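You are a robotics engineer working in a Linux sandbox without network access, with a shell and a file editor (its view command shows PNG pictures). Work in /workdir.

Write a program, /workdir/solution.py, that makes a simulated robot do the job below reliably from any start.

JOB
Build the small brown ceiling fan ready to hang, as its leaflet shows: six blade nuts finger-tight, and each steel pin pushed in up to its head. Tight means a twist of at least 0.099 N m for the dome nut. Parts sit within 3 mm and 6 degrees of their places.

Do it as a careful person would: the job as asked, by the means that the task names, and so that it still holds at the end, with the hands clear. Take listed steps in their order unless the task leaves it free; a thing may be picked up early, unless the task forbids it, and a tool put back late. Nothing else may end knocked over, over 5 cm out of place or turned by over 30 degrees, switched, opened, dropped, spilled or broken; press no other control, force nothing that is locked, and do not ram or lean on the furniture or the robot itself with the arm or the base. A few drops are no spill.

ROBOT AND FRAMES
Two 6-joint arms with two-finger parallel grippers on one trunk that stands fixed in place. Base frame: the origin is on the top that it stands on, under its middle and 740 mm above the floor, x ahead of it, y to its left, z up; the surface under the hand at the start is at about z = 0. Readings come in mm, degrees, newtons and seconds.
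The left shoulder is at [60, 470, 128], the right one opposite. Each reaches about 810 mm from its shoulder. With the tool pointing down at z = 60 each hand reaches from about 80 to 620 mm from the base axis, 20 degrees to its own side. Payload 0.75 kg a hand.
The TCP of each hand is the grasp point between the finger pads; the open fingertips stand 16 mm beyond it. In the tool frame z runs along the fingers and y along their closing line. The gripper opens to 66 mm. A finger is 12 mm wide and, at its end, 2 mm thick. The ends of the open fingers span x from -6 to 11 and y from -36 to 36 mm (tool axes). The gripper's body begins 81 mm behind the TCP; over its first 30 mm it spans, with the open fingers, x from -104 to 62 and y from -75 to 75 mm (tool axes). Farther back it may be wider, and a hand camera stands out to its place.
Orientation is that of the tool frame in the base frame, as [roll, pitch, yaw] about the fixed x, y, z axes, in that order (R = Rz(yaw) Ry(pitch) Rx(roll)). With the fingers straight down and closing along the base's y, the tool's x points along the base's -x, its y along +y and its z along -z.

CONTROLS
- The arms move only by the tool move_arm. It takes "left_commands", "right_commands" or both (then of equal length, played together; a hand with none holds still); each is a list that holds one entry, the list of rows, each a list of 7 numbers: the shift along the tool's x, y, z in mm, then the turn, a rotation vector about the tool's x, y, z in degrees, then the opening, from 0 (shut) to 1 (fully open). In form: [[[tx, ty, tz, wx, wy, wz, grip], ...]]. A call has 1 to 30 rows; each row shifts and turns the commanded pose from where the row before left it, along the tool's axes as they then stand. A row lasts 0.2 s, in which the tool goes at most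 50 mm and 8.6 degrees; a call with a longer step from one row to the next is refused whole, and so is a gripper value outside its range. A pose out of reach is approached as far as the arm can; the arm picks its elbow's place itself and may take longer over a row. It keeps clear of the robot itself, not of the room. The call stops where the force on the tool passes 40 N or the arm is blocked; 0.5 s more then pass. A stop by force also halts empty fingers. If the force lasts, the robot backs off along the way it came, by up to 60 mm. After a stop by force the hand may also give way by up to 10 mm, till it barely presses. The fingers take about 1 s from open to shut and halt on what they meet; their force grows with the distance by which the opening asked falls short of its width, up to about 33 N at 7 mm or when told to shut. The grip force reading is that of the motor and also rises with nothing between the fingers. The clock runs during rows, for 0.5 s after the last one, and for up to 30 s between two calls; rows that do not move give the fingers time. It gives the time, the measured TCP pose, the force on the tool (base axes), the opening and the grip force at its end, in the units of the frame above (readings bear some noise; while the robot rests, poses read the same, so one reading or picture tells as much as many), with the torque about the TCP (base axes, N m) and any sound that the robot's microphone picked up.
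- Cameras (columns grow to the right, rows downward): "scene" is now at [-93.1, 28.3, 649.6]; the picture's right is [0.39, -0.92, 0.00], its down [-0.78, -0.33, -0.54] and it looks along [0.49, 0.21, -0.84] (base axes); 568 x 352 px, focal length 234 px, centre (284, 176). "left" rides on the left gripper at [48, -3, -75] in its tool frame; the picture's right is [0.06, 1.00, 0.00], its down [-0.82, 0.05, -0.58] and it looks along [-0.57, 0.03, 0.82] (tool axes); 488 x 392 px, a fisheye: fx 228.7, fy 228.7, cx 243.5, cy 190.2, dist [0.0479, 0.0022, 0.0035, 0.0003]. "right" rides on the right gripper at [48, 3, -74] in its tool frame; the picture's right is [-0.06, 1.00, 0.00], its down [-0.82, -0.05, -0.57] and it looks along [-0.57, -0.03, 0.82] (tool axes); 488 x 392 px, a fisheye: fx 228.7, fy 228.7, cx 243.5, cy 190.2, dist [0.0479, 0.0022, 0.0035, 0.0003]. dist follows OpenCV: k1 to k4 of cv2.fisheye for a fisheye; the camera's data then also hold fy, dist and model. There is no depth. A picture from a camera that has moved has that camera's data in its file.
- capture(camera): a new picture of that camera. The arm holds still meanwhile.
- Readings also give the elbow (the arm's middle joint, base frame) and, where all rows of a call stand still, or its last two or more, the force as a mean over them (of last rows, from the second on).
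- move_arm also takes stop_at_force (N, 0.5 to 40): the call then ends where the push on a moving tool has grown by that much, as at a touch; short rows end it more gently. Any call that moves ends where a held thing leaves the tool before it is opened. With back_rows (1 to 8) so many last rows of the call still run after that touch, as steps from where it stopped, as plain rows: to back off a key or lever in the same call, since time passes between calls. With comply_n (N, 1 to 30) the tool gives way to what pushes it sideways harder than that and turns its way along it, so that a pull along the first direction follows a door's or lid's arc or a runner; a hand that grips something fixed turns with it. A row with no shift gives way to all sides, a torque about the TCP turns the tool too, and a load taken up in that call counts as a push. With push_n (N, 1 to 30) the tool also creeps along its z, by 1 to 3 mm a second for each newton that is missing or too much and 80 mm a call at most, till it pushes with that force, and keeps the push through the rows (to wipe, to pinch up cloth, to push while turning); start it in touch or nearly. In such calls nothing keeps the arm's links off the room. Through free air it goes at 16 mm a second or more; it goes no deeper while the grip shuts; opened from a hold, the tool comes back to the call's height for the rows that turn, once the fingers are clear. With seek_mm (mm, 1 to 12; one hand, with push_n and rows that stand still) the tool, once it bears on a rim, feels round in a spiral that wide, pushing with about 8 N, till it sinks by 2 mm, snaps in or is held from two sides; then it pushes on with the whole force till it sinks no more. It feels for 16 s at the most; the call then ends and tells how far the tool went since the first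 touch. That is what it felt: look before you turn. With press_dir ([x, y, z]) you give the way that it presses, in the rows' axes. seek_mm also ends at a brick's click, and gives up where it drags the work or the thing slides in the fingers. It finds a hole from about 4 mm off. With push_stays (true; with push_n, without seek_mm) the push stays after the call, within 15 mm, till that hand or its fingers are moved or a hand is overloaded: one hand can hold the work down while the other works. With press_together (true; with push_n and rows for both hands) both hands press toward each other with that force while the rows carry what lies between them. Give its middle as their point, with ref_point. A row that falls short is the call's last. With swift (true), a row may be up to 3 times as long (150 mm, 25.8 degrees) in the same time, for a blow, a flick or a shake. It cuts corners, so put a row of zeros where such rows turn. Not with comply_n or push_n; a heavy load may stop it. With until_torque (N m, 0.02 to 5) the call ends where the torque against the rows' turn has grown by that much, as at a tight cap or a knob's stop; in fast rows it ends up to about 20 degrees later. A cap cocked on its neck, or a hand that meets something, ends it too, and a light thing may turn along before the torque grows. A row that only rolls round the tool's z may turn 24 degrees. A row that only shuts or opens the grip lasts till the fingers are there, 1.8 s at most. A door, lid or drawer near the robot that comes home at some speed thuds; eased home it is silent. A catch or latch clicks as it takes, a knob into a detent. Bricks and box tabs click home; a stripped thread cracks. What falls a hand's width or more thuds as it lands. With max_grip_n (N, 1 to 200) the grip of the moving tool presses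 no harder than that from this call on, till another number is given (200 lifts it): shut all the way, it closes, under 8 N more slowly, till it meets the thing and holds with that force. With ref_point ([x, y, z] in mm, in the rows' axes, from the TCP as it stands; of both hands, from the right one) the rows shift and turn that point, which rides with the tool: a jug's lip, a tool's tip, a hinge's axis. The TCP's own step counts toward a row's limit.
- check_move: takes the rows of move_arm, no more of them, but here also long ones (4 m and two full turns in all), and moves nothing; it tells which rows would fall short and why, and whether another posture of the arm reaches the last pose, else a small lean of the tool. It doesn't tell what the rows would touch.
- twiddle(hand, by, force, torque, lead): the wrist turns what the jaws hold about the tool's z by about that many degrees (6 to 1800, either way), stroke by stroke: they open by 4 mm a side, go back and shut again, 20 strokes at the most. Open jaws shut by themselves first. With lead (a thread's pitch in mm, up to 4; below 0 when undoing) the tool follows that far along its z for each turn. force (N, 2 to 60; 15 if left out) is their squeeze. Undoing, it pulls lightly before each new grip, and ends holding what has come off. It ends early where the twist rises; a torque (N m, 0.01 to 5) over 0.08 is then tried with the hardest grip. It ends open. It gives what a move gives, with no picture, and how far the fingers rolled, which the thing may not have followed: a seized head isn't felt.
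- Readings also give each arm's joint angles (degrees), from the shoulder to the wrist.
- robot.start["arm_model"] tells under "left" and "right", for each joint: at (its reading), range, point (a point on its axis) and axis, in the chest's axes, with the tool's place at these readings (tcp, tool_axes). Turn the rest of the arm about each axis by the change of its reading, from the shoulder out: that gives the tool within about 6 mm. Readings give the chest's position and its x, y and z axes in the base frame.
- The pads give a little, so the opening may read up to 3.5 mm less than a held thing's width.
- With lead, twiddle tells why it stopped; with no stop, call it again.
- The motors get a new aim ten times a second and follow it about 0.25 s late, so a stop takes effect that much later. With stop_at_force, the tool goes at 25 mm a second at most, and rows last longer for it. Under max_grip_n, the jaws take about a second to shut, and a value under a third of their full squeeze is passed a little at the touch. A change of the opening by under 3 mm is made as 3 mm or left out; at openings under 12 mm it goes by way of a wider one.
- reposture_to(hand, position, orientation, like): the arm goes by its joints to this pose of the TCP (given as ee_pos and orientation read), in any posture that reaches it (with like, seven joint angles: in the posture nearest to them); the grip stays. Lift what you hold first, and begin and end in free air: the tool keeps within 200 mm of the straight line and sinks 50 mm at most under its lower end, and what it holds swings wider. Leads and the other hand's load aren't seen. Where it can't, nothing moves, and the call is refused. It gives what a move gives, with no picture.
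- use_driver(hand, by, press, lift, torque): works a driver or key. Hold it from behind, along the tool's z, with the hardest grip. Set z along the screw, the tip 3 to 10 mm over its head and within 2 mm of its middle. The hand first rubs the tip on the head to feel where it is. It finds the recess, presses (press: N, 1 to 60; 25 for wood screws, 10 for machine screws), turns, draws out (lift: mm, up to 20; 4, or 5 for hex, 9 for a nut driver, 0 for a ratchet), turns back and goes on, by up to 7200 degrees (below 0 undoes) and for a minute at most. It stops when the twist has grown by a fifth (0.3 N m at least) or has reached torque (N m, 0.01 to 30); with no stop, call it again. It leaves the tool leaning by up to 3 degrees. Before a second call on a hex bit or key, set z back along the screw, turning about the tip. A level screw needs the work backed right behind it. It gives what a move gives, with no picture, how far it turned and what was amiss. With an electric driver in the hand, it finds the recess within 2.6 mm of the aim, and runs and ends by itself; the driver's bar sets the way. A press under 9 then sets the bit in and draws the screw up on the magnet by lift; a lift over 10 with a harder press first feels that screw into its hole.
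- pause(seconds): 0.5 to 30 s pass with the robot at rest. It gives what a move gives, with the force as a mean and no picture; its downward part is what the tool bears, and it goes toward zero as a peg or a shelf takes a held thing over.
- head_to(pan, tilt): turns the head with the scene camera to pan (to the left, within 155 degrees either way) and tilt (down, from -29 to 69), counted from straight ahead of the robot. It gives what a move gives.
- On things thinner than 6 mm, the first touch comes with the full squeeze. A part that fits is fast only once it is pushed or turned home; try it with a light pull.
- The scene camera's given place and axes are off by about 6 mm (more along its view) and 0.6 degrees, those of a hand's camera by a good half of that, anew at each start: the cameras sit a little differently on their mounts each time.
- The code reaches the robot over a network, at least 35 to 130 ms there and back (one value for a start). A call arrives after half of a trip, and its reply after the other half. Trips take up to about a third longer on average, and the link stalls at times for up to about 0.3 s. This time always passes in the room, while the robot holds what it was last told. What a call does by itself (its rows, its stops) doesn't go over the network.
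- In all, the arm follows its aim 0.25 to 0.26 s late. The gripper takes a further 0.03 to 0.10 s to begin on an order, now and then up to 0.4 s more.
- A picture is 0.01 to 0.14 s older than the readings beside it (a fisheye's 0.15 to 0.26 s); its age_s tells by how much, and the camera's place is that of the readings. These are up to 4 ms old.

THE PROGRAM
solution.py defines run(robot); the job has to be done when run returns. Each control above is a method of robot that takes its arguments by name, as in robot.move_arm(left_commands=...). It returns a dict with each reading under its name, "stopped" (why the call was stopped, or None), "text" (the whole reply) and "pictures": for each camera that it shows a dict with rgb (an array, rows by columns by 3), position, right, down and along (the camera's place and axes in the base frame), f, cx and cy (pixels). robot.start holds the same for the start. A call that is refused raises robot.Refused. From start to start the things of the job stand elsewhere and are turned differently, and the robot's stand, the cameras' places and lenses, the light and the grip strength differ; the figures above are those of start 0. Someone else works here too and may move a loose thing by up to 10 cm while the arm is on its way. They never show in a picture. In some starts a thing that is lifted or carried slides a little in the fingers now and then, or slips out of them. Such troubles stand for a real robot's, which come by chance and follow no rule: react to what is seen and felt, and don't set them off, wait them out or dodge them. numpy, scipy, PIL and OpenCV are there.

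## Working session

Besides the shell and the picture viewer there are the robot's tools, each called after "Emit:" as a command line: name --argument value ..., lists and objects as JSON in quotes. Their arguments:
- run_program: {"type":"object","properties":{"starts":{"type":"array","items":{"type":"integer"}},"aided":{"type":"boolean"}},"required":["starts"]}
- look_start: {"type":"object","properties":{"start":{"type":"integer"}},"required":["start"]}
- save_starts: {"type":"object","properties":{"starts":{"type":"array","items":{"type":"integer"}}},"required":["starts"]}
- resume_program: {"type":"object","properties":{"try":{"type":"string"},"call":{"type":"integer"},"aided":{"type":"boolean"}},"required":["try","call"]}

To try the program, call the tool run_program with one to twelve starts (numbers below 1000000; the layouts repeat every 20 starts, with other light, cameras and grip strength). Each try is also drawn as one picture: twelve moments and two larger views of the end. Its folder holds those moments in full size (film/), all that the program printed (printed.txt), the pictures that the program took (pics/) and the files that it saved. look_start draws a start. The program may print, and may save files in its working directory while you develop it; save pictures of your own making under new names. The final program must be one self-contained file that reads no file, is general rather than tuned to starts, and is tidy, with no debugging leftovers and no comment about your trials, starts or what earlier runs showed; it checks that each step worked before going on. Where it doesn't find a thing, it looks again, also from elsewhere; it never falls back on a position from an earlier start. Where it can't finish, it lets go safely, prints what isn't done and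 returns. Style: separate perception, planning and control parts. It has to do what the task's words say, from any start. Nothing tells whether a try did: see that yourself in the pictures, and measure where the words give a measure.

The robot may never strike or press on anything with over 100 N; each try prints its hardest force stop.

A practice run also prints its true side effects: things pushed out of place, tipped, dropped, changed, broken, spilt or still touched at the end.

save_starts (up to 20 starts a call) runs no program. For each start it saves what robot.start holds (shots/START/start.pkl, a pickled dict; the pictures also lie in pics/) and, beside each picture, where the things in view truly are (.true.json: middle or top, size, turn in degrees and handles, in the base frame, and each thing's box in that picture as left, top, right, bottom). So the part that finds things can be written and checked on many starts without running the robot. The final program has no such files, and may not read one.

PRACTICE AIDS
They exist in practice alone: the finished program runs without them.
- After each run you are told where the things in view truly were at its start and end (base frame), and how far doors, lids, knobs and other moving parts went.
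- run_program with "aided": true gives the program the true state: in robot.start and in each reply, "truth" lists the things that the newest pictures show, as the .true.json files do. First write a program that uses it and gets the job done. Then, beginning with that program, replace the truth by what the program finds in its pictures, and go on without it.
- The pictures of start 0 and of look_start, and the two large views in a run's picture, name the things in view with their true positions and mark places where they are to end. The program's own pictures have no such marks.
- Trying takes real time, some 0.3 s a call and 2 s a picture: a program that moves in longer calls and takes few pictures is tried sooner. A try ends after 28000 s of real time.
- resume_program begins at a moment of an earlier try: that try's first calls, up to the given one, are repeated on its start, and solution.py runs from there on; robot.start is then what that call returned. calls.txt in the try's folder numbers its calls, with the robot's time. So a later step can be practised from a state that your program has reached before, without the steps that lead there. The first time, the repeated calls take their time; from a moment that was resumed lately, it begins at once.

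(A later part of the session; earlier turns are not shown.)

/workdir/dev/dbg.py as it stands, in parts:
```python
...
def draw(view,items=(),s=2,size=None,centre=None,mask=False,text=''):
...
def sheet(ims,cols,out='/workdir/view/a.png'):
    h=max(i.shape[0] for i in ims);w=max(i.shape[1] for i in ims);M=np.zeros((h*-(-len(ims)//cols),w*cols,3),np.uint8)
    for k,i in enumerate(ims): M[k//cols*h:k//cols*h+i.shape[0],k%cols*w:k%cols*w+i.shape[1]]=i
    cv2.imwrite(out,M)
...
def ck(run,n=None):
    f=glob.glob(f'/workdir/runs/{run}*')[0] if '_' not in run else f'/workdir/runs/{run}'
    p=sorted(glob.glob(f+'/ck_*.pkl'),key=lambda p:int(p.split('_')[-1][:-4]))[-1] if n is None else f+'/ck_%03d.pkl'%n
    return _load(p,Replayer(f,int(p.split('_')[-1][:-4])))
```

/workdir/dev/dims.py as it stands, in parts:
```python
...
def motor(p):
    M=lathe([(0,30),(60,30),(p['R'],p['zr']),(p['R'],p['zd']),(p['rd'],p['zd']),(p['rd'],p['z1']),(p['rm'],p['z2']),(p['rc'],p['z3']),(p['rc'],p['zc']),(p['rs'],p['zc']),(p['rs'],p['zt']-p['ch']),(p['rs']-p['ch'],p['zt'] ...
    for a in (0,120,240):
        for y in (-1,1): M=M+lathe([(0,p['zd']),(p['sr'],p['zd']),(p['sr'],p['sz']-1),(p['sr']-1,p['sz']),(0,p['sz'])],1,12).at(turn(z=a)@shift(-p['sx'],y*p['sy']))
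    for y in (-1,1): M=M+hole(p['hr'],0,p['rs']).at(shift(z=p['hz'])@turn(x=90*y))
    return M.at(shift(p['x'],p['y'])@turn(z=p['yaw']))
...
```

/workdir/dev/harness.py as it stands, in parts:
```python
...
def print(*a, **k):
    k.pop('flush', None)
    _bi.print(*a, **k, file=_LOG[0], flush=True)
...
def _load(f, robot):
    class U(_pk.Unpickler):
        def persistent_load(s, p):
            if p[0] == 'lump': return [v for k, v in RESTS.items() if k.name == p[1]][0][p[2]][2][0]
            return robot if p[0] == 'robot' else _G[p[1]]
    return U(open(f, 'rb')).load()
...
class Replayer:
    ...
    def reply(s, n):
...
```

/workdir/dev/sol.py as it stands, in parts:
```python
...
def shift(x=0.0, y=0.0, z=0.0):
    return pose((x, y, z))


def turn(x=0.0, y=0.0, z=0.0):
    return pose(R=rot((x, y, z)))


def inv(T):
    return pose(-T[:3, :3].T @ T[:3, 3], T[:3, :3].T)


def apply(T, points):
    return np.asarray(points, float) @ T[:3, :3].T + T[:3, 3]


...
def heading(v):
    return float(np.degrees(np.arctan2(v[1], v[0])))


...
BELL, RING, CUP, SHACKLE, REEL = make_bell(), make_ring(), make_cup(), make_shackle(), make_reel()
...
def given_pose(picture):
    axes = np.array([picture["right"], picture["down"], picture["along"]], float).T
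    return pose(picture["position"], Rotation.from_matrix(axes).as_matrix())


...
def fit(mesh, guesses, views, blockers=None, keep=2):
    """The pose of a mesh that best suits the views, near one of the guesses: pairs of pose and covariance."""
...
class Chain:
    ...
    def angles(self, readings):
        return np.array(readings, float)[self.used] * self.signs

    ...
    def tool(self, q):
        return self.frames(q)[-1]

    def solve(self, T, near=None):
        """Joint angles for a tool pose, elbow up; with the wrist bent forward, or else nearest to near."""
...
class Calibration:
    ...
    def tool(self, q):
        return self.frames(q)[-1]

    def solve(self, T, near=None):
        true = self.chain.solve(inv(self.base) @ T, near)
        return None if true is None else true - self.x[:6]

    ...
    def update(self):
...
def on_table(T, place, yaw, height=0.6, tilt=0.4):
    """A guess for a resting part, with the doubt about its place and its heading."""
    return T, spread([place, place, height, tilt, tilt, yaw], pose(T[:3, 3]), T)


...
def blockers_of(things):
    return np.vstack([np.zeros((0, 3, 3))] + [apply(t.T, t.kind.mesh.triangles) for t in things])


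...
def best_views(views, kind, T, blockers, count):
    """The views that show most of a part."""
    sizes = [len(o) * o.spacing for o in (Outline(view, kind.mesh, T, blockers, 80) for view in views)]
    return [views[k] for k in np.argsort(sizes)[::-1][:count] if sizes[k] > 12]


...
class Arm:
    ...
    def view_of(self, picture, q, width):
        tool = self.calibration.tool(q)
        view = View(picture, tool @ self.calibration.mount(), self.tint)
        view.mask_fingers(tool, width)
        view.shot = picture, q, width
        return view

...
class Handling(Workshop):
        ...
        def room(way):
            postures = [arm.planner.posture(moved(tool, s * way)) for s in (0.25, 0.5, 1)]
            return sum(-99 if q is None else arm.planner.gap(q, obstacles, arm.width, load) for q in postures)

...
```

Emit:
run_program --starts '[0,1,2,3,4,5,6,7,8,9]' --aided true

```text
start 0: the program ran to its end; ended at 81 s after 46 calls; force stops 0; side effects: none; picture: runs/024_start0/film.png
truly, at the start (base frame, mm): short fan blade middle [310.0, -4.0, 8.0], turned -1.0 degrees; short fan blade middle [344.0, -115.0, 8.0], turned 2.0 degrees; short fan blade middle [482.0, -231.0, 8.0], turned -1.0 degrees; down rod middle [385.0, 490.0, 105.0], turned -90.0 degrees; steel pin middle [440.0, 410.0, 15.0], turned -177.0 degrees; bell canopy middle [220.0, 323.0, 33.0], turned -90.0 degrees; trim ring middle [355.0, 342.0, 6.0], turned -76.0 degrees; cup canopy middle [261.0, 456.0, 27.0], turned -79.0 degrees; shackle middle [380.0, 401.0, 31.0], turned -59.0 degrees; steel pin middle [480.0, 410.0, 15.0], turned -3.0 degrees; rubber reel middle [430.0, 335.0, 23.0], turned 0.0 degrees; steel pin middle [520.0, 410.0, 15.0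], turned -177.0 degrees; dome nut middle [393.0, 209.0, 8.0], turned -83.0 degrees; dome nut middle [468.0, 296.0, 8.0], turned -92.0 degrees; dome nut middle [497.0, 230.0, 8.0], turned -88.0 degrees; dome nut middle [474.0, 196.0, 8.0], turned -126.0 degrees
truly, at the end (base frame, mm): short fan blade middle [310.0, -4.0, 8.0], turned -1.0 degrees; short fan blade middle [344.0, -115.0, 8.0], turned 2.0 degrees; short fan blade middle [482.0, -231.0, 8.0], turned -1.0 degrees; down rod middle [385.0, 490.0, 105.0], turned -90.0 degrees; steel pin middle [440.0, 410.0, 15.0], turned -177.0 degrees; bell canopy middle [220.0, 323.0, 33.0], turned -90.0 degrees; trim ring middle [355.0, 342.0, 6.0], turned -76.0 degrees; cup canopy middle [261.0, 456.0, 27.0], turned -79.0 degrees; shackle middle [380.0, 401.0, 31.0], turned -59.0 degrees; steel pin middle [480.0, 410.0, 15.0], turned -3.0 degrees; rubber reel middle [430.0, 335.0, 23.0], turned 0.0 degrees; steel pin middle [520.0, 410.0, 15.0], turned -177.0 degrees; dome nut middle [393.0, 209.0, 8.0], turned -83.0 degrees; dome nut middle [468.0, 296.0, 8.0], turned -92.0 degrees; dome nut middle [497.0, 230.0, 8.0], turned -88.0 degrees; dome nut middle [474.0, 196.0, 8.0], turned -126.0 degrees

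start 1: the program ran to its end; ended at 64 s after 40 calls; force stops 0; side effects: none; picture: runs/024_start1/film.png
truly, at the start (base frame, mm): short fan blade middle [360.0, -13.0, 8.0], turned 1.0 degrees; short fan blade middle [338.0, -114.0, 8.0], turned 1.0 degrees; short fan blade middle [296.0, -265.0, 8.0], turned 18.0 degrees; down rod middle [385.0, 490.0, 105.0], turned -90.0 degrees; steel pin middle [440.0, 410.0, 15.0], turned -177.0 degrees; bell canopy middle [238.0, 309.0, 33.0], turned -82.0 degrees; trim ring middle [333.0, 309.0, 6.0], turned -95.0 degrees; cup canopy middle [255.0, 439.0, 27.0], turned -62.0 degrees; shackle middle [395.0, 433.0, 31.0], turned -86.0 degrees; steel pin middle [480.0, 410.0, 15.0], turned -3.0 degrees; rubber reel middle [430.0, 335.0, 23.0], turned 0.0 degrees; steel pin middle [520.0, 410.0, 15.0], turned -177.0 degrees; dome nut middle [460.0, 275.0, 8.0], turned -62.0 degrees; dome nut middle [435.0, 166.0, 8.0], turned -117.0 degrees; dome nut middle [477.0, 240.0, 8.0], turned -77.0 degrees; dome nut middle [405.0, 93.0, 8.0], turned -53.0 degrees
truly, at the end (base frame, mm): short fan blade middle [360.0, -13.0, 8.0], turned 1.0 degrees; short fan blade middle [338.0, -114.0, 8.0], turned 1.0 degrees; short fan blade middle [296.0, -265.0, 8.0], turned 18.0 degrees; down rod middle [385.0, 490.0, 105.0], turned -90.0 degrees; steel pin middle [440.0, 410.0, 15.0], turned -177.0 degrees; bell canopy middle [238.0, 309.0, 33.0], turned -82.0 degrees; trim ring middle [333.0, 309.0, 6.0], turned -95.0 degrees; cup canopy middle [255.0, 439.0, 27.0], turned -62.0 degrees; shackle middle [395.0, 433.0, 31.0], turned -86.0 degrees; steel pin middle [480.0, 410.0, 15.0], turned -3.0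 degrees; rubber reel middle [430.0, 335.0, 23.0], turned 0.0 degrees; dome nut middle [460.0, 275.0, 8.0], turned -62.0 degrees; dome nut middle [417.0, 200.0, 8.0], turned -54.0 degrees; dome nut middle [435.0, 166.0, 8.0], turned -117.0 degrees; dome nut middle [477.0, 240.0, 8.0], turned -77.0 degrees; dome nut middle [405.0, 93.0, 8.0], turned -53.0 degrees

start 2: the program ran to its end; ended at 65 s after 40 calls; force stops 0; side effects: none; picture: runs/024_start2/film.png
truly, at the start (base frame, mm): short fan blade middle [315.0, -2.0, 8.0], turned 4.0 degrees; short fan blade middle [362.0, -120.0, 8.0], turned 2.0 degrees; short fan blade middle [323.0, -239.0, 8.0], turned 2.0 degrees; down rod middle [385.0, 490.0, 105.0], turned -90.0 degrees; steel pin middle [440.0, 410.0, 15.0], turned -177.0 degrees; bell canopy middle [165.0, 229.0, 33.0], turned -103.0 degrees; trim ring middle [318.0, 296.0, 6.0], turned -63.0 degrees; cup canopy middle [231.0, 444.0, 27.0], turned -58.0 degrees; shackle middle [392.0, 382.0, 31.0], turned -94.0 degrees; steel pin middle [480.0, 410.0, 15.0], turned -3.0 degrees; rubber reel middle [430.0, 335.0, 23.0], turned 0.0 degrees; steel pin middle [520.0, 410.0, 15.0], turned -177.0 degrees; dome nut middle [389.0, 240.0, 8.0], turned -114.0 degrees; dome nut middle [479.0, 292.0, 8.0], turned -71.0 degrees; dome nut middle [490.0, 226.0, 8.0], turned -114.0 degrees; dome nut middle [460.0, 149.0, 8.0], turned -99.0 degrees
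truly, at the end (base frame, mm): short fan blade middle [315.0, -2.0, 8.0], turned 4.0 degrees; short fan blade middle [362.0, -120.0, 8.0], turned 2.0 degrees; short fan blade middle [323.0, -239.0, 8.0], turned 2.0 degrees; down rod middle [385.0, 490.0, 105.0], turned -90.0 degrees; steel pin middle [440.0, 410.0, 15.0], turned -177.0 degrees; bell canopy middle [165.0, 229.0, 33.0], turned -103.0 degrees; trim ring middle [318.0, 296.0, 6.0], turned -63.0 degrees; cup canopy middle [231.0, 444.0, 27.0], turned -58.0 degrees; shackle middle [392.0, 382.0, 31.0], turned -94.0 degrees; steel pin middle [480.0, 410.0, 15.0], turned -3.0 degrees; rubber reel middle [430.0, 335.0, 23.0], turned 0.0 degrees; steel pin middle [520.0, 410.0, 15.0], turned -177.0 degrees; dome nut middle [389.0, 240.0, 8.0], turned -114.0 degrees; dome nut middle [479.0, 292.0, 8.0], turned -71.0 degrees; dome nut middle [490.0, 226.0, 8.0], turned -114.0 degrees; dome nut middle [436.0, 219.0, 8.0], turned -107.0 degrees

start 3: the program ran to its end; ended at 84 s after 46 calls; force stops 0; side effects: none; picture: runs/024_start3/film.png
truly, at the start (base frame, mm): short fan blade middle [389.0, -6.0, 8.0], turned 4.0 degrees; short fan blade middle [370.0, -112.0, 8.0], turned 0.0 degrees; short fan blade middle [259.0, -248.0, 8.0], turned -19.0 degrees; down rod middle [385.0, 490.0, 105.0], turned -90.0 degrees; steel pin middle [440.0, 410.0, 15.0], turned -177.0 degrees; bell canopy middle [183.0, 267.0, 33.0], turned -96.0 degrees; trim ring middle [378.0, 256.0, 6.0], turned -91.0 degrees; cup canopy middle [297.0, 397.0, 27.0], turned -100.0 degrees; shackle middle [384.0, 418.0, 31.0], turned -75.0 degrees; steel pin middle [480.0, 410.0, 15.0], turned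 -3.0 degrees; rubber reel middle [430.0, 335.0, 23.0], turned 0.0 degrees; steel pin middle [520.0, 410.0, 15.0], turned -177.0 degrees; dome nut middle [388.0, 365.0, 8.0], turned -109.0 degrees; dome nut middle [499.0, 325.0, 8.0], turned -104.0 degrees; dome nut middle [501.0, 261.0, 8.0], turned -100.0 degrees; dome nut middle [451.0, 140.0, 8.0], turned -123.0 degrees
truly, at the end (base frame, mm): short fan blade middle [389.0, -6.0, 8.0], turned 4.0 degrees; short fan blade middle [370.0, -112.0, 8.0], turned 0.0 degrees; short fan blade middle [259.0, -248.0, 8.0], turned -19.0 degrees; down rod middle [385.0, 490.0, 105.0], turned -90.0 degrees; steel pin middle [440.0, 410.0, 15.0], turned -177.0 degrees; bell canopy middle [183.0, 267.0, 33.0], turned -96.0 degrees; trim ring middle [378.0, 256.0, 6.0], turned -91.0 degrees; cup canopy middle [297.0, 397.0, 27.0], turned -100.0 degrees; shackle middle [384.0, 418.0, 31.0], turned -75.0 degrees; steel pin middle [480.0, 410.0, 15.0], turned -3.0 degrees; rubber reel middle [430.0, 335.0, 23.0], turned 0.0 degrees; steel pin middle [520.0, 410.0, 15.0], turned -177.0 degrees; dome nut middle [388.0, 365.0, 8.0], turned -109.0 degrees; dome nut middle [499.0, 325.0, 8.0], turned -104.0 degrees; dome nut middle [501.0, 261.0, 8.0], turned -100.0 degrees; dome nut middle [451.0, 140.0, 8.0], turned -123.0 degrees

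start 4: the program ran to its end; ended at 55 s after 38 calls; force stops 0; side effects: none; picture: runs/024_start4/film.png
truly, at the start (base frame, mm): short fan blade middle [370.0, -5.0, 8.0], turned 0.0 degrees; short fan blade middle [380.0, -105.0, 8.0], turned -2.0 degrees; short fan blade middle [297.0, -243.0, 8.0], turned 7.0 degrees; down rod middle [385.0, 490.0, 105.0], turned -90.0 degrees; steel pin middle [440.0, 410.0, 15.0], turned -177.0 degrees; bell canopy middle [152.0, 213.0, 33.0], turned -69.0 degrees; trim ring middle [380.0, 264.0, 6.0], turned -88.0 degrees; cup canopy middle [229.0, 367.0, 27.0], turned -123.0 degrees; shackle middle [360.0, 401.0, 31.0], turned -91.0 degrees; steel pin middle [480.0, 410.0, 15.0], turned -3.0 degrees; rubber reel middle [430.0, 335.0, 23.0], turned 0.0 degrees; steel pin middle [520.0, 410.0, 15.0], turned -177.0 degrees; dome nut middle [500.0, 329.0, 8.0], turned -73.0 degrees; dome nut middle [450.0, 242.0, 8.0], turned -91.0 degrees; dome nut middle [443.0, 201.0, 8.0], turned -92.0 degrees; dome nut middle [408.0, 66.0, 8.0], turned -77.0 degrees
truly, at the end (base frame, mm): short fan blade middle [370.0, -5.0, 8.0], turned 0.0 degrees; short fan blade middle [380.0, -105.0, 8.0], turned -2.0 degrees; short fan blade middle [297.0, -243.0, 8.0], turned 7.0 degrees; down rod middle [385.0, 490.0, 105.0], turned -90.0 degrees; steel pin middle [440.0, 410.0, 15.0], turned -177.0 degrees; bell canopy middle [152.0, 213.0, 33.0], turned -69.0 degrees; trim ring middle [380.0, 264.0, 6.0], turned -88.0 degrees; cup canopy middle [229.0, 367.0, 27.0], turned -123.0 degrees; shackle middle [360.0, 401.0, 31.0], turned -91.0 degrees; steel pin middle [480.0, 410.0, 15.0], turned -3.0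 degrees; rubber reel middle [430.0, 335.0, 23.0], turned 0.0 degrees; steel pin middle [520.0, 410.0, 15.0], turned -177.0 degrees; dome nut middle [500.0, 329.0, 8.0], turned -73.0 degrees; dome nut middle [450.0, 242.0, 8.0], turned -91.0 degrees; dome nut middle [443.0, 201.0, 8.0], turned -92.0 degrees; dome nut middle [408.0, 66.0, 8.0], turned -77.0 degrees

start 5: the program ran to its end; ended at 68 s after 42 calls; force stops 0; side effects: none; picture: runs/024_start5/film.png
truly, at the start (base frame, mm): short fan blade middle [371.0, -7.0, 8.0], turned 1.0 degrees; short fan blade middle [363.0, -109.0, 8.0], turned 2.0 degrees; short fan blade middle [465.0, -213.0, 8.0], turned 1.0 degrees; down rod middle [385.0, 490.0, 105.0], turned -90.0 degrees; steel pin middle [440.0, 410.0, 15.0], turned -177.0 degrees; bell canopy middle [282.0, 322.0, 33.0], turned -109.0 degrees; trim ring middle [377.0, 342.0, 6.0], turned -85.0 degrees; cup canopy middle [276.0, 450.0, 27.0], turned -96.0 degrees; shackle middle [375.0, 399.0, 31.0], turned -109.0 degrees; steel pin middle [480.0, 410.0, 15.0], turned -3.0 degrees; rubber reel middle [430.0, 335.0, 23.0], turned 0.0 degrees; steel pin middle [520.0, 410.0, 15.0], turned -177.0 degrees; dome nut middle [434.0, 234.0, 8.0], turned -60.0 degrees; dome nut middle [459.0, 277.0, 8.0], turned -62.0 degrees; dome nut middle [449.0, 142.0, 8.0], turned -63.0 degrees; dome nut middle [497.0, 252.0, 8.0], turned -62.0 degrees
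truly, at the end (base frame, mm): short fan blade middle [371.0, -7.0, 8.0], turned 1.0 degrees; short fan blade middle [363.0, -109.0, 8.0], turned 2.0 degrees; short fan blade middle [465.0, -213.0, 8.0], turned 1.0 degrees; down rod middle [385.0, 490.0, 105.0], turned -90.0 degrees; steel pin middle [440.0, 410.0, 15.0], turned -177.0 degrees; bell canopy middle [282.0, 322.0, 33.0], turned -109.0 degrees; trim ring middle [377.0, 342.0, 6.0], turned -85.0 degrees; cup canopy middle [276.0, 450.0, 27.0], turned -96.0 degrees; shackle middle [375.0, 399.0, 31.0], turned -109.0 degrees; steel pin middle [480.0, 410.0, 15.0], turned -3.0 degrees; rubber reel middle [430.0, 335.0, 23.0], turned 0.0 degrees; steel pin middle [520.0, 410.0, 15.0], turned -177.0 degrees; dome nut middle [434.0, 234.0, 8.0], turned -60.0 degrees; dome nut middle [459.0, 277.0, 8.0], turned -62.0 degrees; dome nut middle [449.0, 142.0, 8.0], turned -63.0 degrees; dome nut middle [497.0, 252.0, 8.0], turned -62.0 degrees

start 6: the program ran to its end; ended at 73 s after 44 calls; force stops 0; side effects: none; picture: runs/024_start6/film.png
truly, at the start (base frame, mm): short fan blade middle [384.0, -7.0, 8.0], turned 3.0 degrees; short fan blade middle [370.0, -112.0, 8.0], turned 0.0 degrees; short fan blade middle [432.0, -257.0, 8.0], turned 15.0 degrees; down rod middle [385.0, 490.0, 105.0], turned -90.0 degrees; steel pin middle [440.0, 410.0, 15.0], turned -177.0 degrees; bell canopy middle [165.0, 216.0, 33.0], turned -61.0 degrees; trim ring middle [310.0, 246.0, 6.0], turned -80.0 degrees; cup canopy middle [253.0, 351.0, 27.0], turned -75.0 degrees; shackle middle [396.0, 430.0, 31.0], turned -97.0 degrees; steel pin middle [480.0, 410.0, 15.0], turned -3.0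 degrees; rubber reel middle [430.0, 335.0, 23.0], turned 0.0 degrees; steel pin middle [520.0, 410.0, 15.0], turned -177.0 degrees; dome nut middle [444.0, 227.0, 8.0], turned -58.0 degrees; dome nut middle [480.0, 250.0, 8.0], turned -107.0 degrees; dome nut middle [430.0, 94.0, 8.0], turned -110.0 degrees; dome nut middle [441.0, 269.0, 8.0], turned -96.0 degrees
truly, at the end (base frame, mm): short fan blade middle [384.0, -7.0, 8.0], turned 3.0 degrees; short fan blade middle [370.0, -112.0, 8.0], turned 0.0 degrees; short fan blade middle [432.0, -257.0, 8.0], turned 15.0 degrees; down rod middle [385.0, 490.0, 105.0], turned -90.0 degrees; steel pin middle [440.0, 410.0, 15.0], turned -177.0 degrees; bell canopy middle [165.0, 216.0, 33.0], turned -61.0 degrees; trim ring middle [310.0, 246.0, 6.0], turned -80.0 degrees; cup canopy middle [253.0, 351.0, 27.0], turned -75.0 degrees; shackle middle [396.0, 430.0, 31.0], turned -97.0 degrees; steel pin middle [480.0, 410.0, 15.0], turned -3.0 degrees; rubber reel middle [430.0, 335.0, 23.0], turned 0.0 degrees; dome nut middle [444.0, 227.0, 8.0], turned -58.0 degrees; dome nut middle [480.0, 250.0, 8.0], turned -107.0 degrees; dome nut middle [430.0, 94.0, 8.0], turned -110.0 degrees; dome nut middle [441.0, 269.0, 8.0], turned -96.0 degrees; dome nut middle [396.0, 92.0, 8.0], turned -66.0 degrees

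start 7: the program ran to its end; ended at 56 s after 38 calls; force stops 0; side effects: none; picture: runs/024_start7/film.png
truly, at the start (base frame, mm): short fan blade middle [314.0, 3.0, 8.0], turned 0.0 degrees; short fan blade middle [378.0, -105.0, 8.0], turned -5.0 degrees; short fan blade middle [304.0, -234.0, 8.0], turned -1.0 degrees; down rod middle [385.0, 490.0, 105.0], turned -90.0 degrees; steel pin middle [440.0, 410.0, 15.0], turned -177.0 degrees; bell canopy middle [217.0, 335.0, 33.0], turned -90.0 degrees; trim ring middle [423.0, 251.0, 6.0], turned -116.0 degrees; cup canopy middle [233.0, 468.0, 27.0], turned -98.0 degrees; shackle middle [372.0, 410.0, 31.0], turned -94.0 degrees; steel pin middle [480.0, 410.0, 15.0], turned -3.0 degrees; rubber reel middle [430.0, 335.0, 23.0], turned 0.0 degrees; steel pin middle [520.0, 410.0, 15.0], turned -177.0 degrees; dome nut middle [451.0, 197.0, 8.0], turned -117.0 degrees; dome nut middle [409.0, 191.0, 8.0], turned -104.0 degrees; dome nut middle [449.0, 141.0, 8.0], turned -56.0 degrees; dome nut middle [500.0, 217.0, 8.0], turned -75.0 degrees
truly, at the end (base frame, mm): short fan blade middle [314.0, 3.0, 8.0], turned 0.0 degrees; short fan blade middle [378.0, -105.0, 8.0], turned -5.0 degrees; short fan blade middle [304.0, -234.0, 8.0], turned -1.0 degrees; down rod middle [385.0, 490.0, 105.0], turned -90.0 degrees; steel pin middle [440.0, 410.0, 15.0], turned -177.0 degrees; bell canopy middle [217.0, 335.0, 33.0], turned -90.0 degrees; trim ring middle [423.0, 251.0, 6.0], turned -116.0 degrees; cup canopy middle [233.0, 468.0, 27.0], turned -98.0 degrees; shackle middle [372.0, 410.0, 31.0], turned -94.0 degrees; steel pin middle [480.0, 410.0, 15.0], turned -3.0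 degrees; rubber reel middle [430.0, 335.0, 23.0], turned 0.0 degrees; dome nut middle [451.0, 197.0, 8.0], turned -117.0 degrees; dome nut middle [409.0, 191.0, 8.0], turned -104.0 degrees; dome nut middle [449.0, 141.0, 8.0], turned -56.0 degrees; dome nut middle [500.0, 217.0, 8.0], turned -75.0 degrees; dome nut middle [454.0, 78.0, 8.0], turned -59.0 degrees

start 8: the program ran to its end; ended at 56 s after 38 calls; force stops 0; side effects: none; picture: runs/024_start8/film.png
truly, at the start (base frame, mm): short fan blade middle [245.0, -1.0, 8.0], turned 3.0 degrees; short fan blade middle [367.0, -111.0, 8.0], turned -1.0 degrees; short fan blade middle [325.0, -243.0, 8.0], turned -18.0 degrees; down rod middle [385.0, 490.0, 105.0], turned -90.0 degrees; steel pin middle [440.0, 410.0, 15.0], turned -177.0 degrees; bell canopy middle [208.0, 316.0, 33.0], turned -87.0 degrees; trim ring middle [321.0, 277.0, 6.0], turned -68.0 degrees; cup canopy middle [253.0, 448.0, 27.0], turned -91.0 degrees; shackle middle [370.0, 405.0, 31.0], turned -110.0 degrees; steel pin middle [480.0, 410.0, 15.0], turned -3.0 degrees; rubber reel middle [430.0, 335.0, 23.0], turned 0.0 degrees; steel pin middle [520.0, 410.0, 15.0], turned -177.0 degrees; dome nut middle [460.0, 261.0, 8.0], turned -115.0 degrees; dome nut middle [444.0, 162.0, 8.0], turned -83.0 degrees; dome nut middle [419.0, 82.0, 8.0], turned -55.0 degrees; dome nut middle [467.0, 75.0, 8.0], turned -58.0 degrees
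truly, at the end (base frame, mm): short fan blade middle [245.0, -1.0, 8.0], turned 3.0 degrees; short fan blade middle [367.0, -111.0, 8.0], turned -1.0 degrees; short fan blade middle [325.0, -243.0, 8.0], turned -18.0 degrees; down rod middle [385.0, 490.0, 105.0], turned -90.0 degrees; steel pin middle [440.0, 410.0, 15.0], turned -177.0 degrees; bell canopy middle [208.0, 316.0, 33.0], turned -87.0 degrees; trim ring middle [321.0, 277.0, 6.0], turned -68.0 degrees; cup canopy middle [253.0, 448.0, 27.0], turned -91.0 degrees; shackle middle [370.0, 405.0, 31.0], turned -110.0 degrees; steel pin middle [480.0, 410.0, 15.0], turned -3.0 degrees; rubber reel middle [430.0, 335.0, 23.0], turned 0.0 degrees; steel pin middle [520.0, 410.0, 15.0], turned -177.0 degrees; dome nut middle [460.0, 261.0, 8.0], turned -115.0 degrees; dome nut middle [444.0, 162.0, 8.0], turned -83.0 degrees; dome nut middle [425.0, 211.0, 8.0], turned -68.0 degrees; dome nut middle [419.0, 82.0, 8.0], turned -55.0 degrees

start 9: the program ran to its end; ended at 57 s after 38 calls; force stops 0; side effects: none; picture: runs/024_start9/film.png
truly, at the start (base frame, mm): short fan blade middle [274.0, -12.0, 8.0], turned 1.0 degrees; short fan blade middle [370.0, -112.0, 8.0], turned 0.0 degrees; short fan blade middle [313.0, -257.0, 8.0], turned -8.0 degrees; down rod middle [385.0, 490.0, 105.0], turned -90.0 degrees; steel pin middle [440.0, 410.0, 15.0], turned -177.0 degrees; bell canopy middle [287.0, 318.0, 33.0], turned -81.0 degrees; trim ring middle [387.0, 241.0, 6.0], turned -96.0 degrees; cup canopy middle [286.0, 470.0, 27.0], turned -101.0 degrees; shackle middle [455.0, 292.0, 31.0], turned -85.0 degrees; steel pin middle [480.0, 410.0, 15.0], turned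 -3.0 degrees; rubber reel middle [430.0, 335.0, 23.0], turned 0.0 degrees; steel pin middle [520.0, 410.0, 15.0], turned -177.0 degrees; dome nut middle [530.0, 334.0, 8.0], turned -108.0 degrees; dome nut middle [448.0, 216.0, 8.0], turned -82.0 degrees; dome nut middle [496.0, 209.0, 8.0], turned -86.0 degrees; dome nut middle [450.0, 138.0, 8.0], turned -122.0 degrees
truly, at the end (base frame, mm): short fan blade middle [274.0, -12.0, 8.0], turned 1.0 degrees; short fan blade middle [370.0, -112.0, 8.0], turned 0.0 degrees; short fan blade middle [313.0, -257.0, 8.0], turned -8.0 degrees; down rod middle [385.0, 490.0, 105.0], turned -90.0 degrees; steel pin middle [440.0, 410.0, 15.0], turned -177.0 degrees; bell canopy middle [287.0, 318.0, 33.0], turned -81.0 degrees; trim ring middle [387.0, 241.0, 6.0], turned -96.0 degrees; cup canopy middle [286.0, 470.0, 27.0], turned -101.0 degrees; shackle middle [455.0, 292.0, 31.0], turned -85.0 degrees; steel pin middle [480.0, 410.0, 15.0], turned -3.0 degrees; rubber reel middle [430.0, 335.0, 23.0], turned 0.0 degrees; steel pin middle [520.0, 410.0, 15.0], turned -177.0 degrees; dome nut middle [530.0, 334.0, 8.0], turned -108.0 degrees; dome nut middle [448.0, 216.0, 8.0], turned -82.0 degrees; dome nut middle [496.0, 209.0, 8.0], turned -86.0 degrees; dome nut middle [450.0, 138.0, 8.0], turned -122.0 degrees
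```

```bash
cd /workdir && for s in 0 1 2 3 4 5 6 7 8 9; do grep -v "detect motor\|detect rod" runs/024_start$s/log.txt | sed 's/detect //; s/ canopy//' | tr '\n' ' ' | cut -c1-700; echo; done
```

```text
blade (317,-1)m1.64 (351,-111)m1.56 (490,-226)m1.37 bell (225,324)m1.38 cup (266,457)m1.32 trim ring (359,344)m1.34 reel (435,337)m1.58 shackle (385,403)m1.02 pin (485,413)m1.66 (445,412)m1.66 (524,413)m1.61 nut (473,298)m1.61 (502,232)m1.58 (514,50)m1.56 (412,92)m1.55 (398,210)m1.54 (479,198)m1.50 == surveyed  call 46  t 81  cpu 19  wall {'move_arm': 44, 'capture': 32} maxrss 282 calls 46 t 80.7 cpu 19 {'move_arm': 44, 'capture': 32} 

blade (356,-18)m1.79 (332,-119)m1.71 (286,-270)m1.46 bell (239,304)m1.45 cup (259,434)m1.28 trim ring (334,303)m1.28 reel (432,327)m1.57 shackle (398,426)m0.94 pin (443,401)m1.73 (483,401)m1.72 (523,400)m1.72 nut (464,124)m1.67 (416,192)m1.64 (434,158)m1.63 (460,267)m1.62 (402,86)m1.55 (478,230)m1.55 == surveyed  call 40  t 64  cpu 18  wall {'move_arm': 36, 'capture': 36} maxrss 274 calls 40 t 63.5 cpu 18 {'move_arm': 36, 'capture': 36} 

blade (316,-2)m1.79 (362,-121)m1.71 (323,-239)m1.62 bell (168,228)m1.46 cup (234,442)m1.32 trim ring (320,294)m1.34 reel (432,332)m1.58 shackle (395,379)m1.10 pin (443,407)m1.76 (482,406)m1.73 (522,406)m1.71 nut (390,237)m1.68 (492,222)m1.61 (461,146)m1.60 (481,289)m1.59 (514,32)m1.59 (437,216)m1.55 == surveyed  call 40  t 65  cpu 19  wall {'move_arm': 34, 'capture': 31} maxrss 275 calls 40 t 64.9 cpu 19 {'move_arm': 34, 'capture': 31} 

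blade (388,-7)m1.72 (368,-113)m1.66 (256,-247)m1.54 bell (183,266)m1.47 cup (298,395)m1.08 trim ring (378,253)m1.28 reel (431,332)m1.72 shackle (385,416)m0.98 pin (441,407)m1.65 (521,407)m1.61 (481,407)m1.61 nut (450,138)m1.73 (388,363)m1.70 (499,323)m1.67 (446,190)m1.65 (473,67)m1.64 (502,258)m1.63 == surveyed  call 46  t 84  cpu 19  wall {'move_arm': 49, 'capture': 35} maxrss 278 calls 46 t 83.9 cpu 19 {'move_arm': 49, 'capture': 35} 

blade (377,8)m1.78 (389,-90)m1.75 (309,-229)m1.55 bell (152,220)m1.44 cup (224,376)m1.41 trim ring (378,277)m1.36 reel (427,349)m1.81 shackle (496,-426)m0.99 pin (436,425)m1.73 (515,427)m1.66 (475,425)m1.58 nut (413,80)m1.73 (472,99)m1.69 (449,257)m1.61 (479,185)m1.60 (497,345)m1.58 (444,215)m1.54 == surveyed  call 38  t 55  cpu 17  wall {'move_arm': 32, 'capture': 34} maxrss 280 calls 38 t 54.9 cpu 17 {'move_arm': 32, 'capture': 34} 

blade (374,-1)m1.73 (367,-104)m1.58 (469,-206)m1.34 bell (282,326)m1.36 cup (273,453)m1.14 trim ring (376,346)m1.20 reel (429,340)m1.50 shackle (373,403)m0.97 pin (438,415)m1.59 (518,416)m1.56 (478,415)m1.47 nut (432,103)m1.54 (497,257)m1.53 (450,147)m1.53 (433,239)m1.50 (459,282)m1.47 (501,164)m1.45 == surveyed  call 42  t 68  cpu 18  wall {'move_arm': 39, 'capture': 37} maxrss 279 calls 42 t 67.6 cpu 18 {'move_arm': 39, 'capture': 37} 

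blade (377,-113)m1.74 (392,-9)m1.74 (437,-258)m1.52 bell (176,215)m1.34 cup (265,350)m1.41 trim ring (321,244)m1.27 reel (442,331)m1.72 shackle (410,427)m1.02 pin (453,406)m1.68 (534,405)m1.68 (493,406)m1.64 nut (439,91)m1.79 (452,265)m1.67 (490,245)m1.66 (455,224)m1.62 (508,181)m1.59 (406,89)m1.41 == surveyed  call 44  t 72  cpu 18  wall {'move_arm': 43, 'capture': 40} maxrss 281 calls 44 t 72.4 cpu 18 {'move_arm': 43, 'capture': 40} 

blade (303,-7)m1.70 (364,-116)m1.60 (286,-242)m1.59 bell (214,327)m1.39 cup (233,459)m1.25 trim ring (418,238)m1.27 reel (427,321)m1.53 shackle (371,397)m0.84 pin (440,396)m1.61 (518,394)m1.58 (478,395)m1.53 nut (444,63)m1.66 (475,-22)m1.62 (404,177)m1.57 (441,127)m1.56 (446,183)m1.49 (495,201)m1.43 == surveyed  call 38  t 55  cpu 16  wall {'move_arm': 33, 'capture': 39} maxrss 277 calls 38 t 55.4 cpu 16 {'move_arm': 33, 'capture': 39} 

blade (244,1)m1.75 (366,-107)m1.69 (324,-241)m1.54 bell (205,317)m1.42 cup (249,449)m1.29 trim ring (318,279)m1.42 reel (427,337)m1.60 shackle (366,407)m0.96 pin (517,413)m1.72 (437,413)m1.72 (477,413)m1.64 nut (418,84)m1.71 (443,163)m1.65 (466,77)m1.63 (423,213)m1.56 (459,263)m1.53 (501,168)m1.51 == surveyed  call 38  t 56  cpu 17  wall {'move_arm': 33, 'capture': 42} maxrss 283 calls 38 t 56.2 cpu 17 {'move_arm': 33, 'capture': 42} 

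blade (276,-10)m1.81 (373,-108)m1.71 (317,-254)m1.58 bell (288,319)m1.43 cup (286,471)m1.22 trim ring (388,242)m1.32 reel (431,336)m1.50 shackle (456,293)m1.10 pin (442,412)m1.73 (482,412)m1.67 (521,412)m1.63 nut (452,139)m1.61 (531,336)m1.57 (428,181)m1.56 (467,75)m1.53 (450,217)m1.52 (497,211)m1.50 == surveyed  call 38  t 57  cpu 16  wall {'move_arm': 33, 'capture': 39} maxrss 279 calls 38 t 56.8 cpu 16 {'move_arm': 33, 'capture': 39} 
```

```bash
cd /workdir && cat >> dev/dbg.py <<'P'
def views_of(run,job,upto=None):
    R=Replayer(f'/workdir/runs/{run}'); out=[]
    for n in R.log:
        if n!='start' and R.log[n][0]=='capture' and (upto is None or n<=upto):
            r=R.reply(n); side=R.log[n][1]['camera']
            if side=='scene': continue
            arm=getattr(job,side); pic=r['pictures'][side]; q=arm.chain.solve(given_pose(pic)@inv(arm.calibration.given_mount),arm.chain.angles(r[side+'_joint angles']))
            v=arm.view_of(pic,q,r[side+'_gripper_width']); v.n=n; v.truth=r.get('truth'); v.tool=arm.calibration.tool(q); out.append(v)
    return out
def true_things(run):
    R=Replayer(f'/workdir/runs/{run}'); T={}
    for n in R.log:
        for t in (R.log[n] if n=='start' else R.log[n][2]).get('truth') or []: T[t['name']+str(t['centre'])]=t
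    return list(T.values())
P
cat > /tmp/a.py <<'P'
exec(open('/workdir/dev/dbg.py').read())
ims=[]
for s in (4,7,1,5):
    run='024_start%d'%s; job=ck(run); V=views_of(run,job); t=[t for t in true_things(run) if t['name']=='shackle'][0]
    T=job.motor.T@shift(t['centre'][0]-335,t['centre'][1]-150)@turn(z=t['yaw']+90); B=blockers_of([x for x in job.room.things if x.kind is not SHACKLE])
    vs=best_views(V,SHACKLE,T,B,5); f=fit(SHACKLE.mesh,[on_table(T,3,5),on_table(T@turn(z=90),3,5)],vs[:3],B); print(s,f.support,f.contrast,f.T[:3,3]-T[:3,3],heading(f.T[:3,0])-t['yaw'])
    for v in vs[:3]:
        ims+=[draw(v,[(SHACKLE.mesh,f.T,(0,255,0),B)],s=3,size=110,centre=apply(f.T,SHACKLE.middle))]
        ims+=[draw(v,[],s=3,size=110,centre=apply(f.T,SHACKLE.middle))]
sheet(ims,6)
P
python /tmp/a.py
```

```text
Traceback (most recent call last):
  File "/tmp/a.py", line 4, in <module>
    run='024_start%d'%s; job=ck(run); V=views_of(run,job); t=[t for t in true_things(run) if t['name']=='shackle'][0]
                                        ~~~~~~~~^^^^^^^^^
  File "<string>", line 33, in views_of
KeyError: 'left_joint angles'
```

View /workdir/view/a.png

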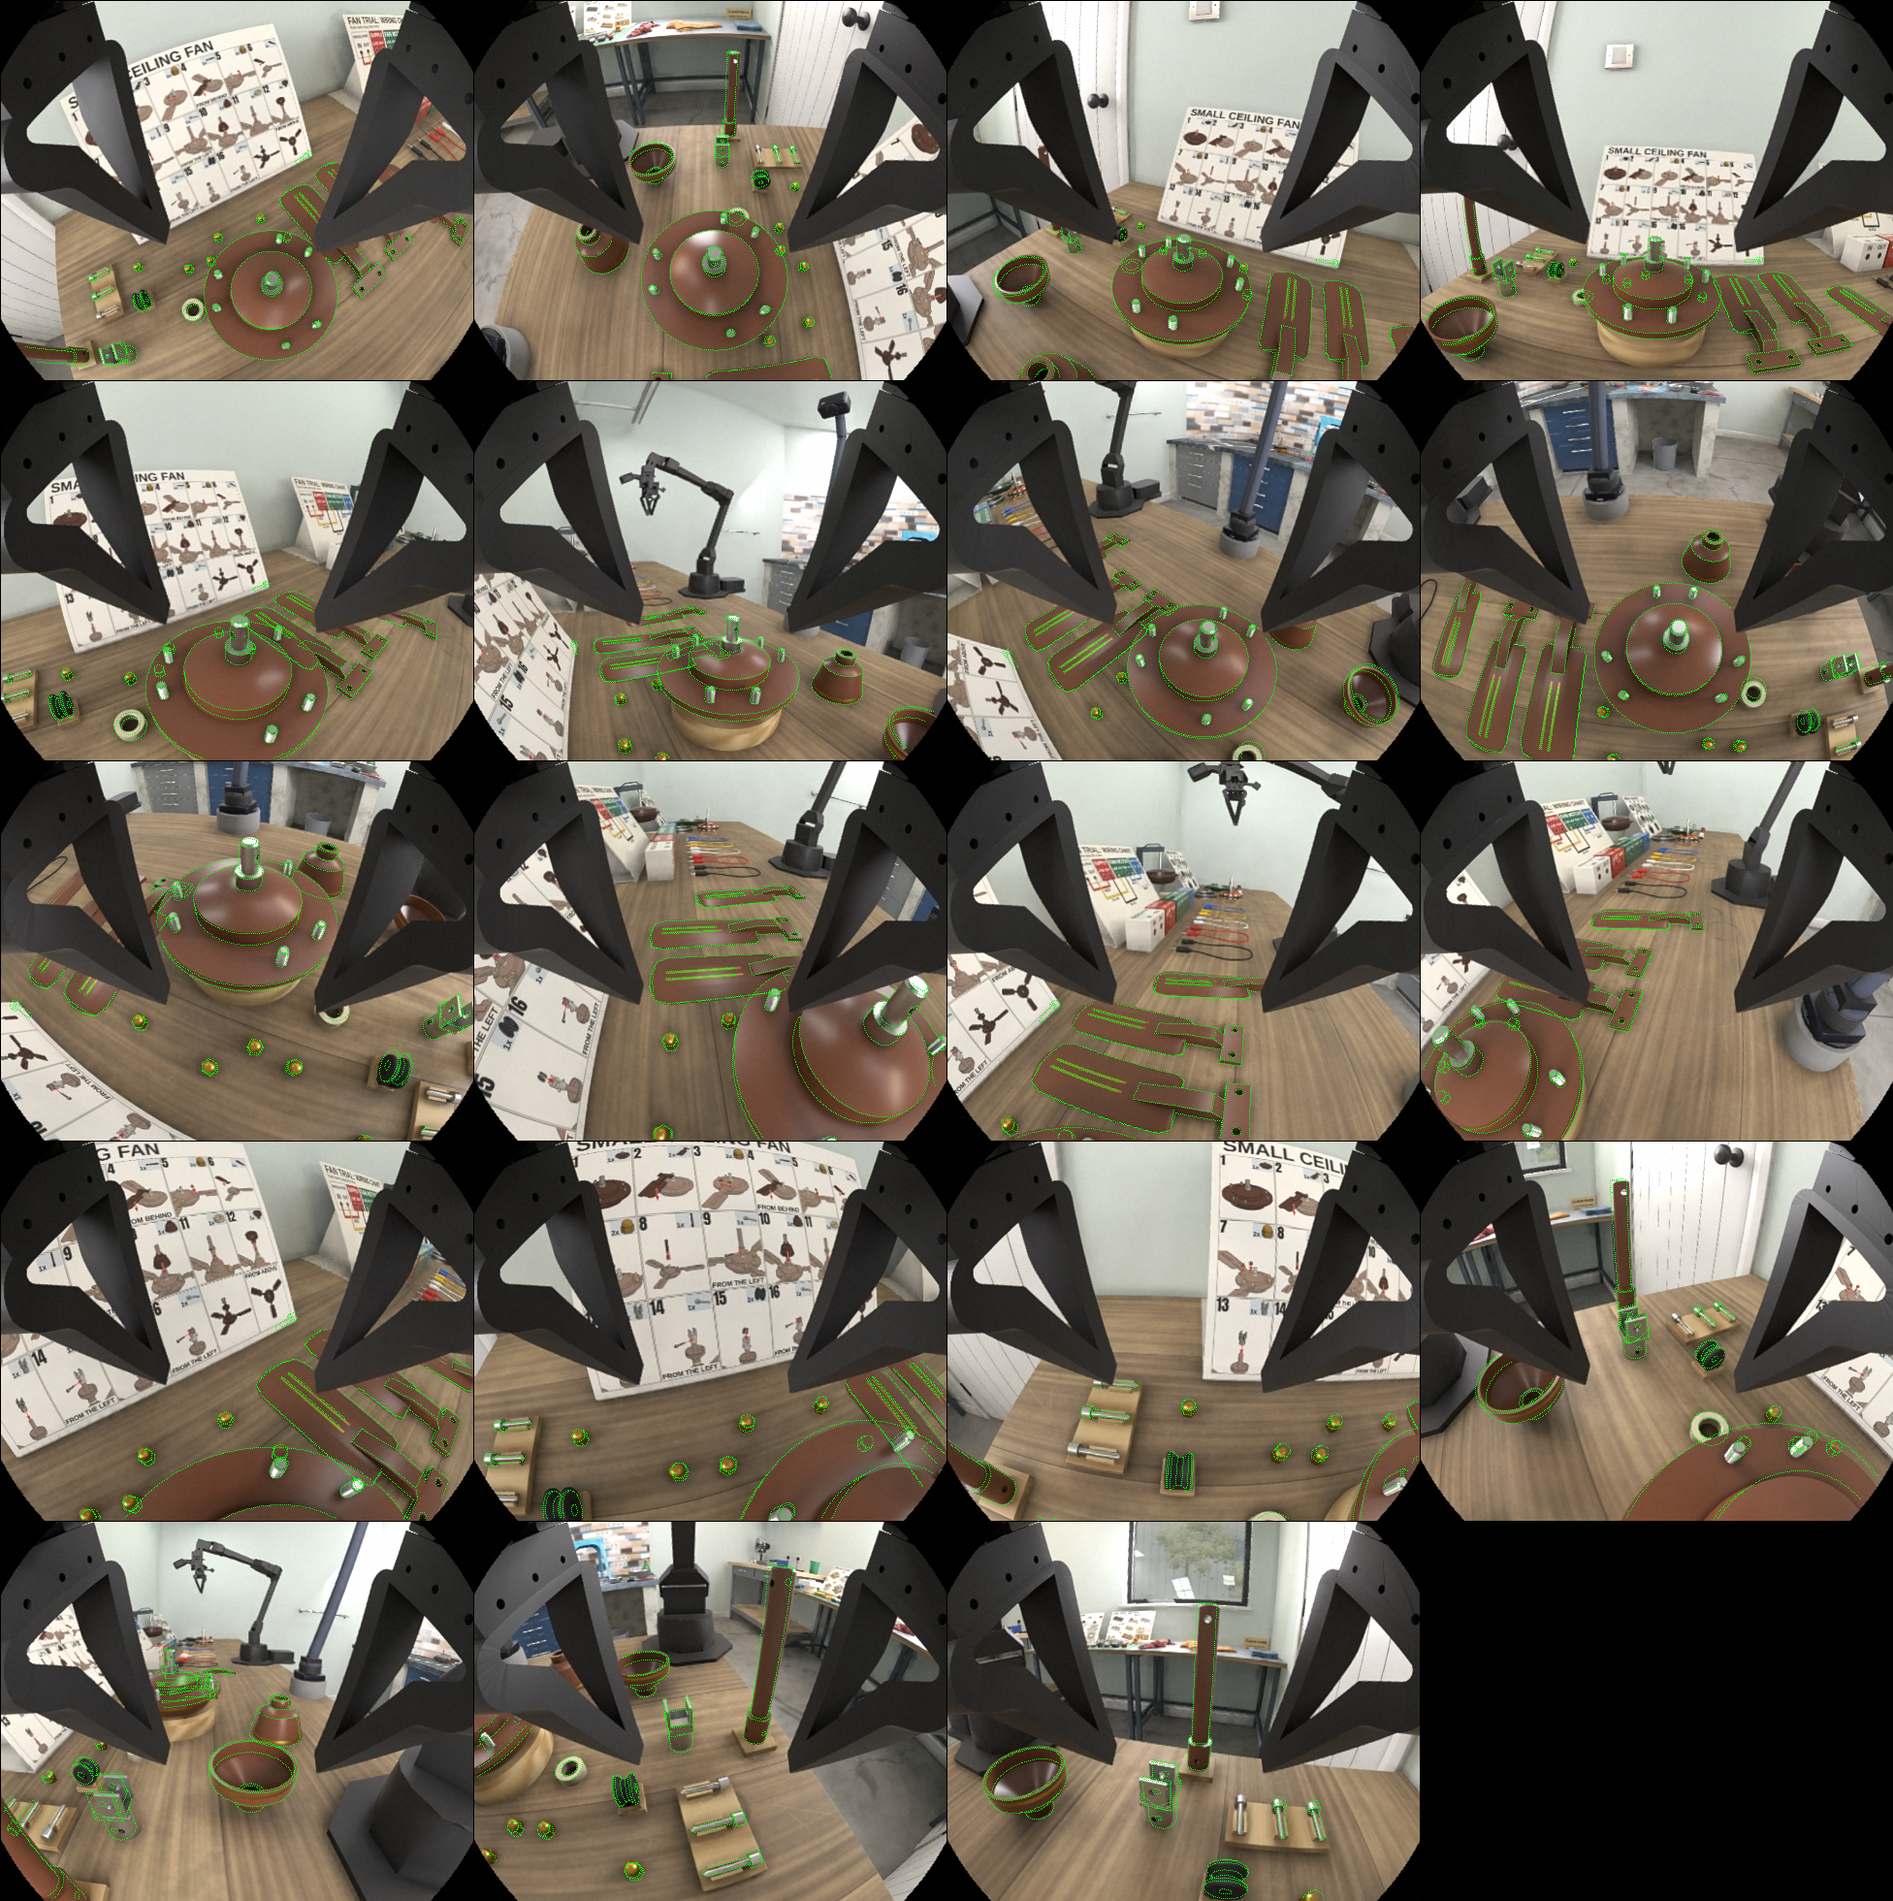

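```bash
cd /workdir && python - <<'P'
s=open('dev/dbg.py').read()
s=s.replace("""    for n in R.log:
        if n!='start' and R.log[n][0]=='capture' and""","""    last=dict(R.start)
    for n in R.log:
        if n!='start': last.update({k:v for k,v in R.log[n][2].items() if 'joint' in k or 'width' in k})
        if n!='start' and R.log[n][0]=='capture' and""").replace("r[side+'_joint angles']","last[side+'_joint angles']").replace("r[side+'_gripper_width']","last[side+'_gripper_width']")
s=s.replace("return _load(p,","return _load(p,")
open('dev/dbg.py','w').write(s)
P
rm view/a.png; python /tmp/a.py
```

```text
4 0.5655413883293269 0.2183549553155899 [-1.44  0.33  0.01] 91.3567479188669
7 0.4899851145743296 0.23690558969974518 [-1.04  0.28 -0.1 ] 88.83511526583698
1 0.7072288021658045 0.0774790421128273 [-0.98  0.29 -0.52] 88.24729661329238
5 0.5598818165552364 0.29101791977882385 [-0.71 -0.27  0.72] 90.06661293688755
```

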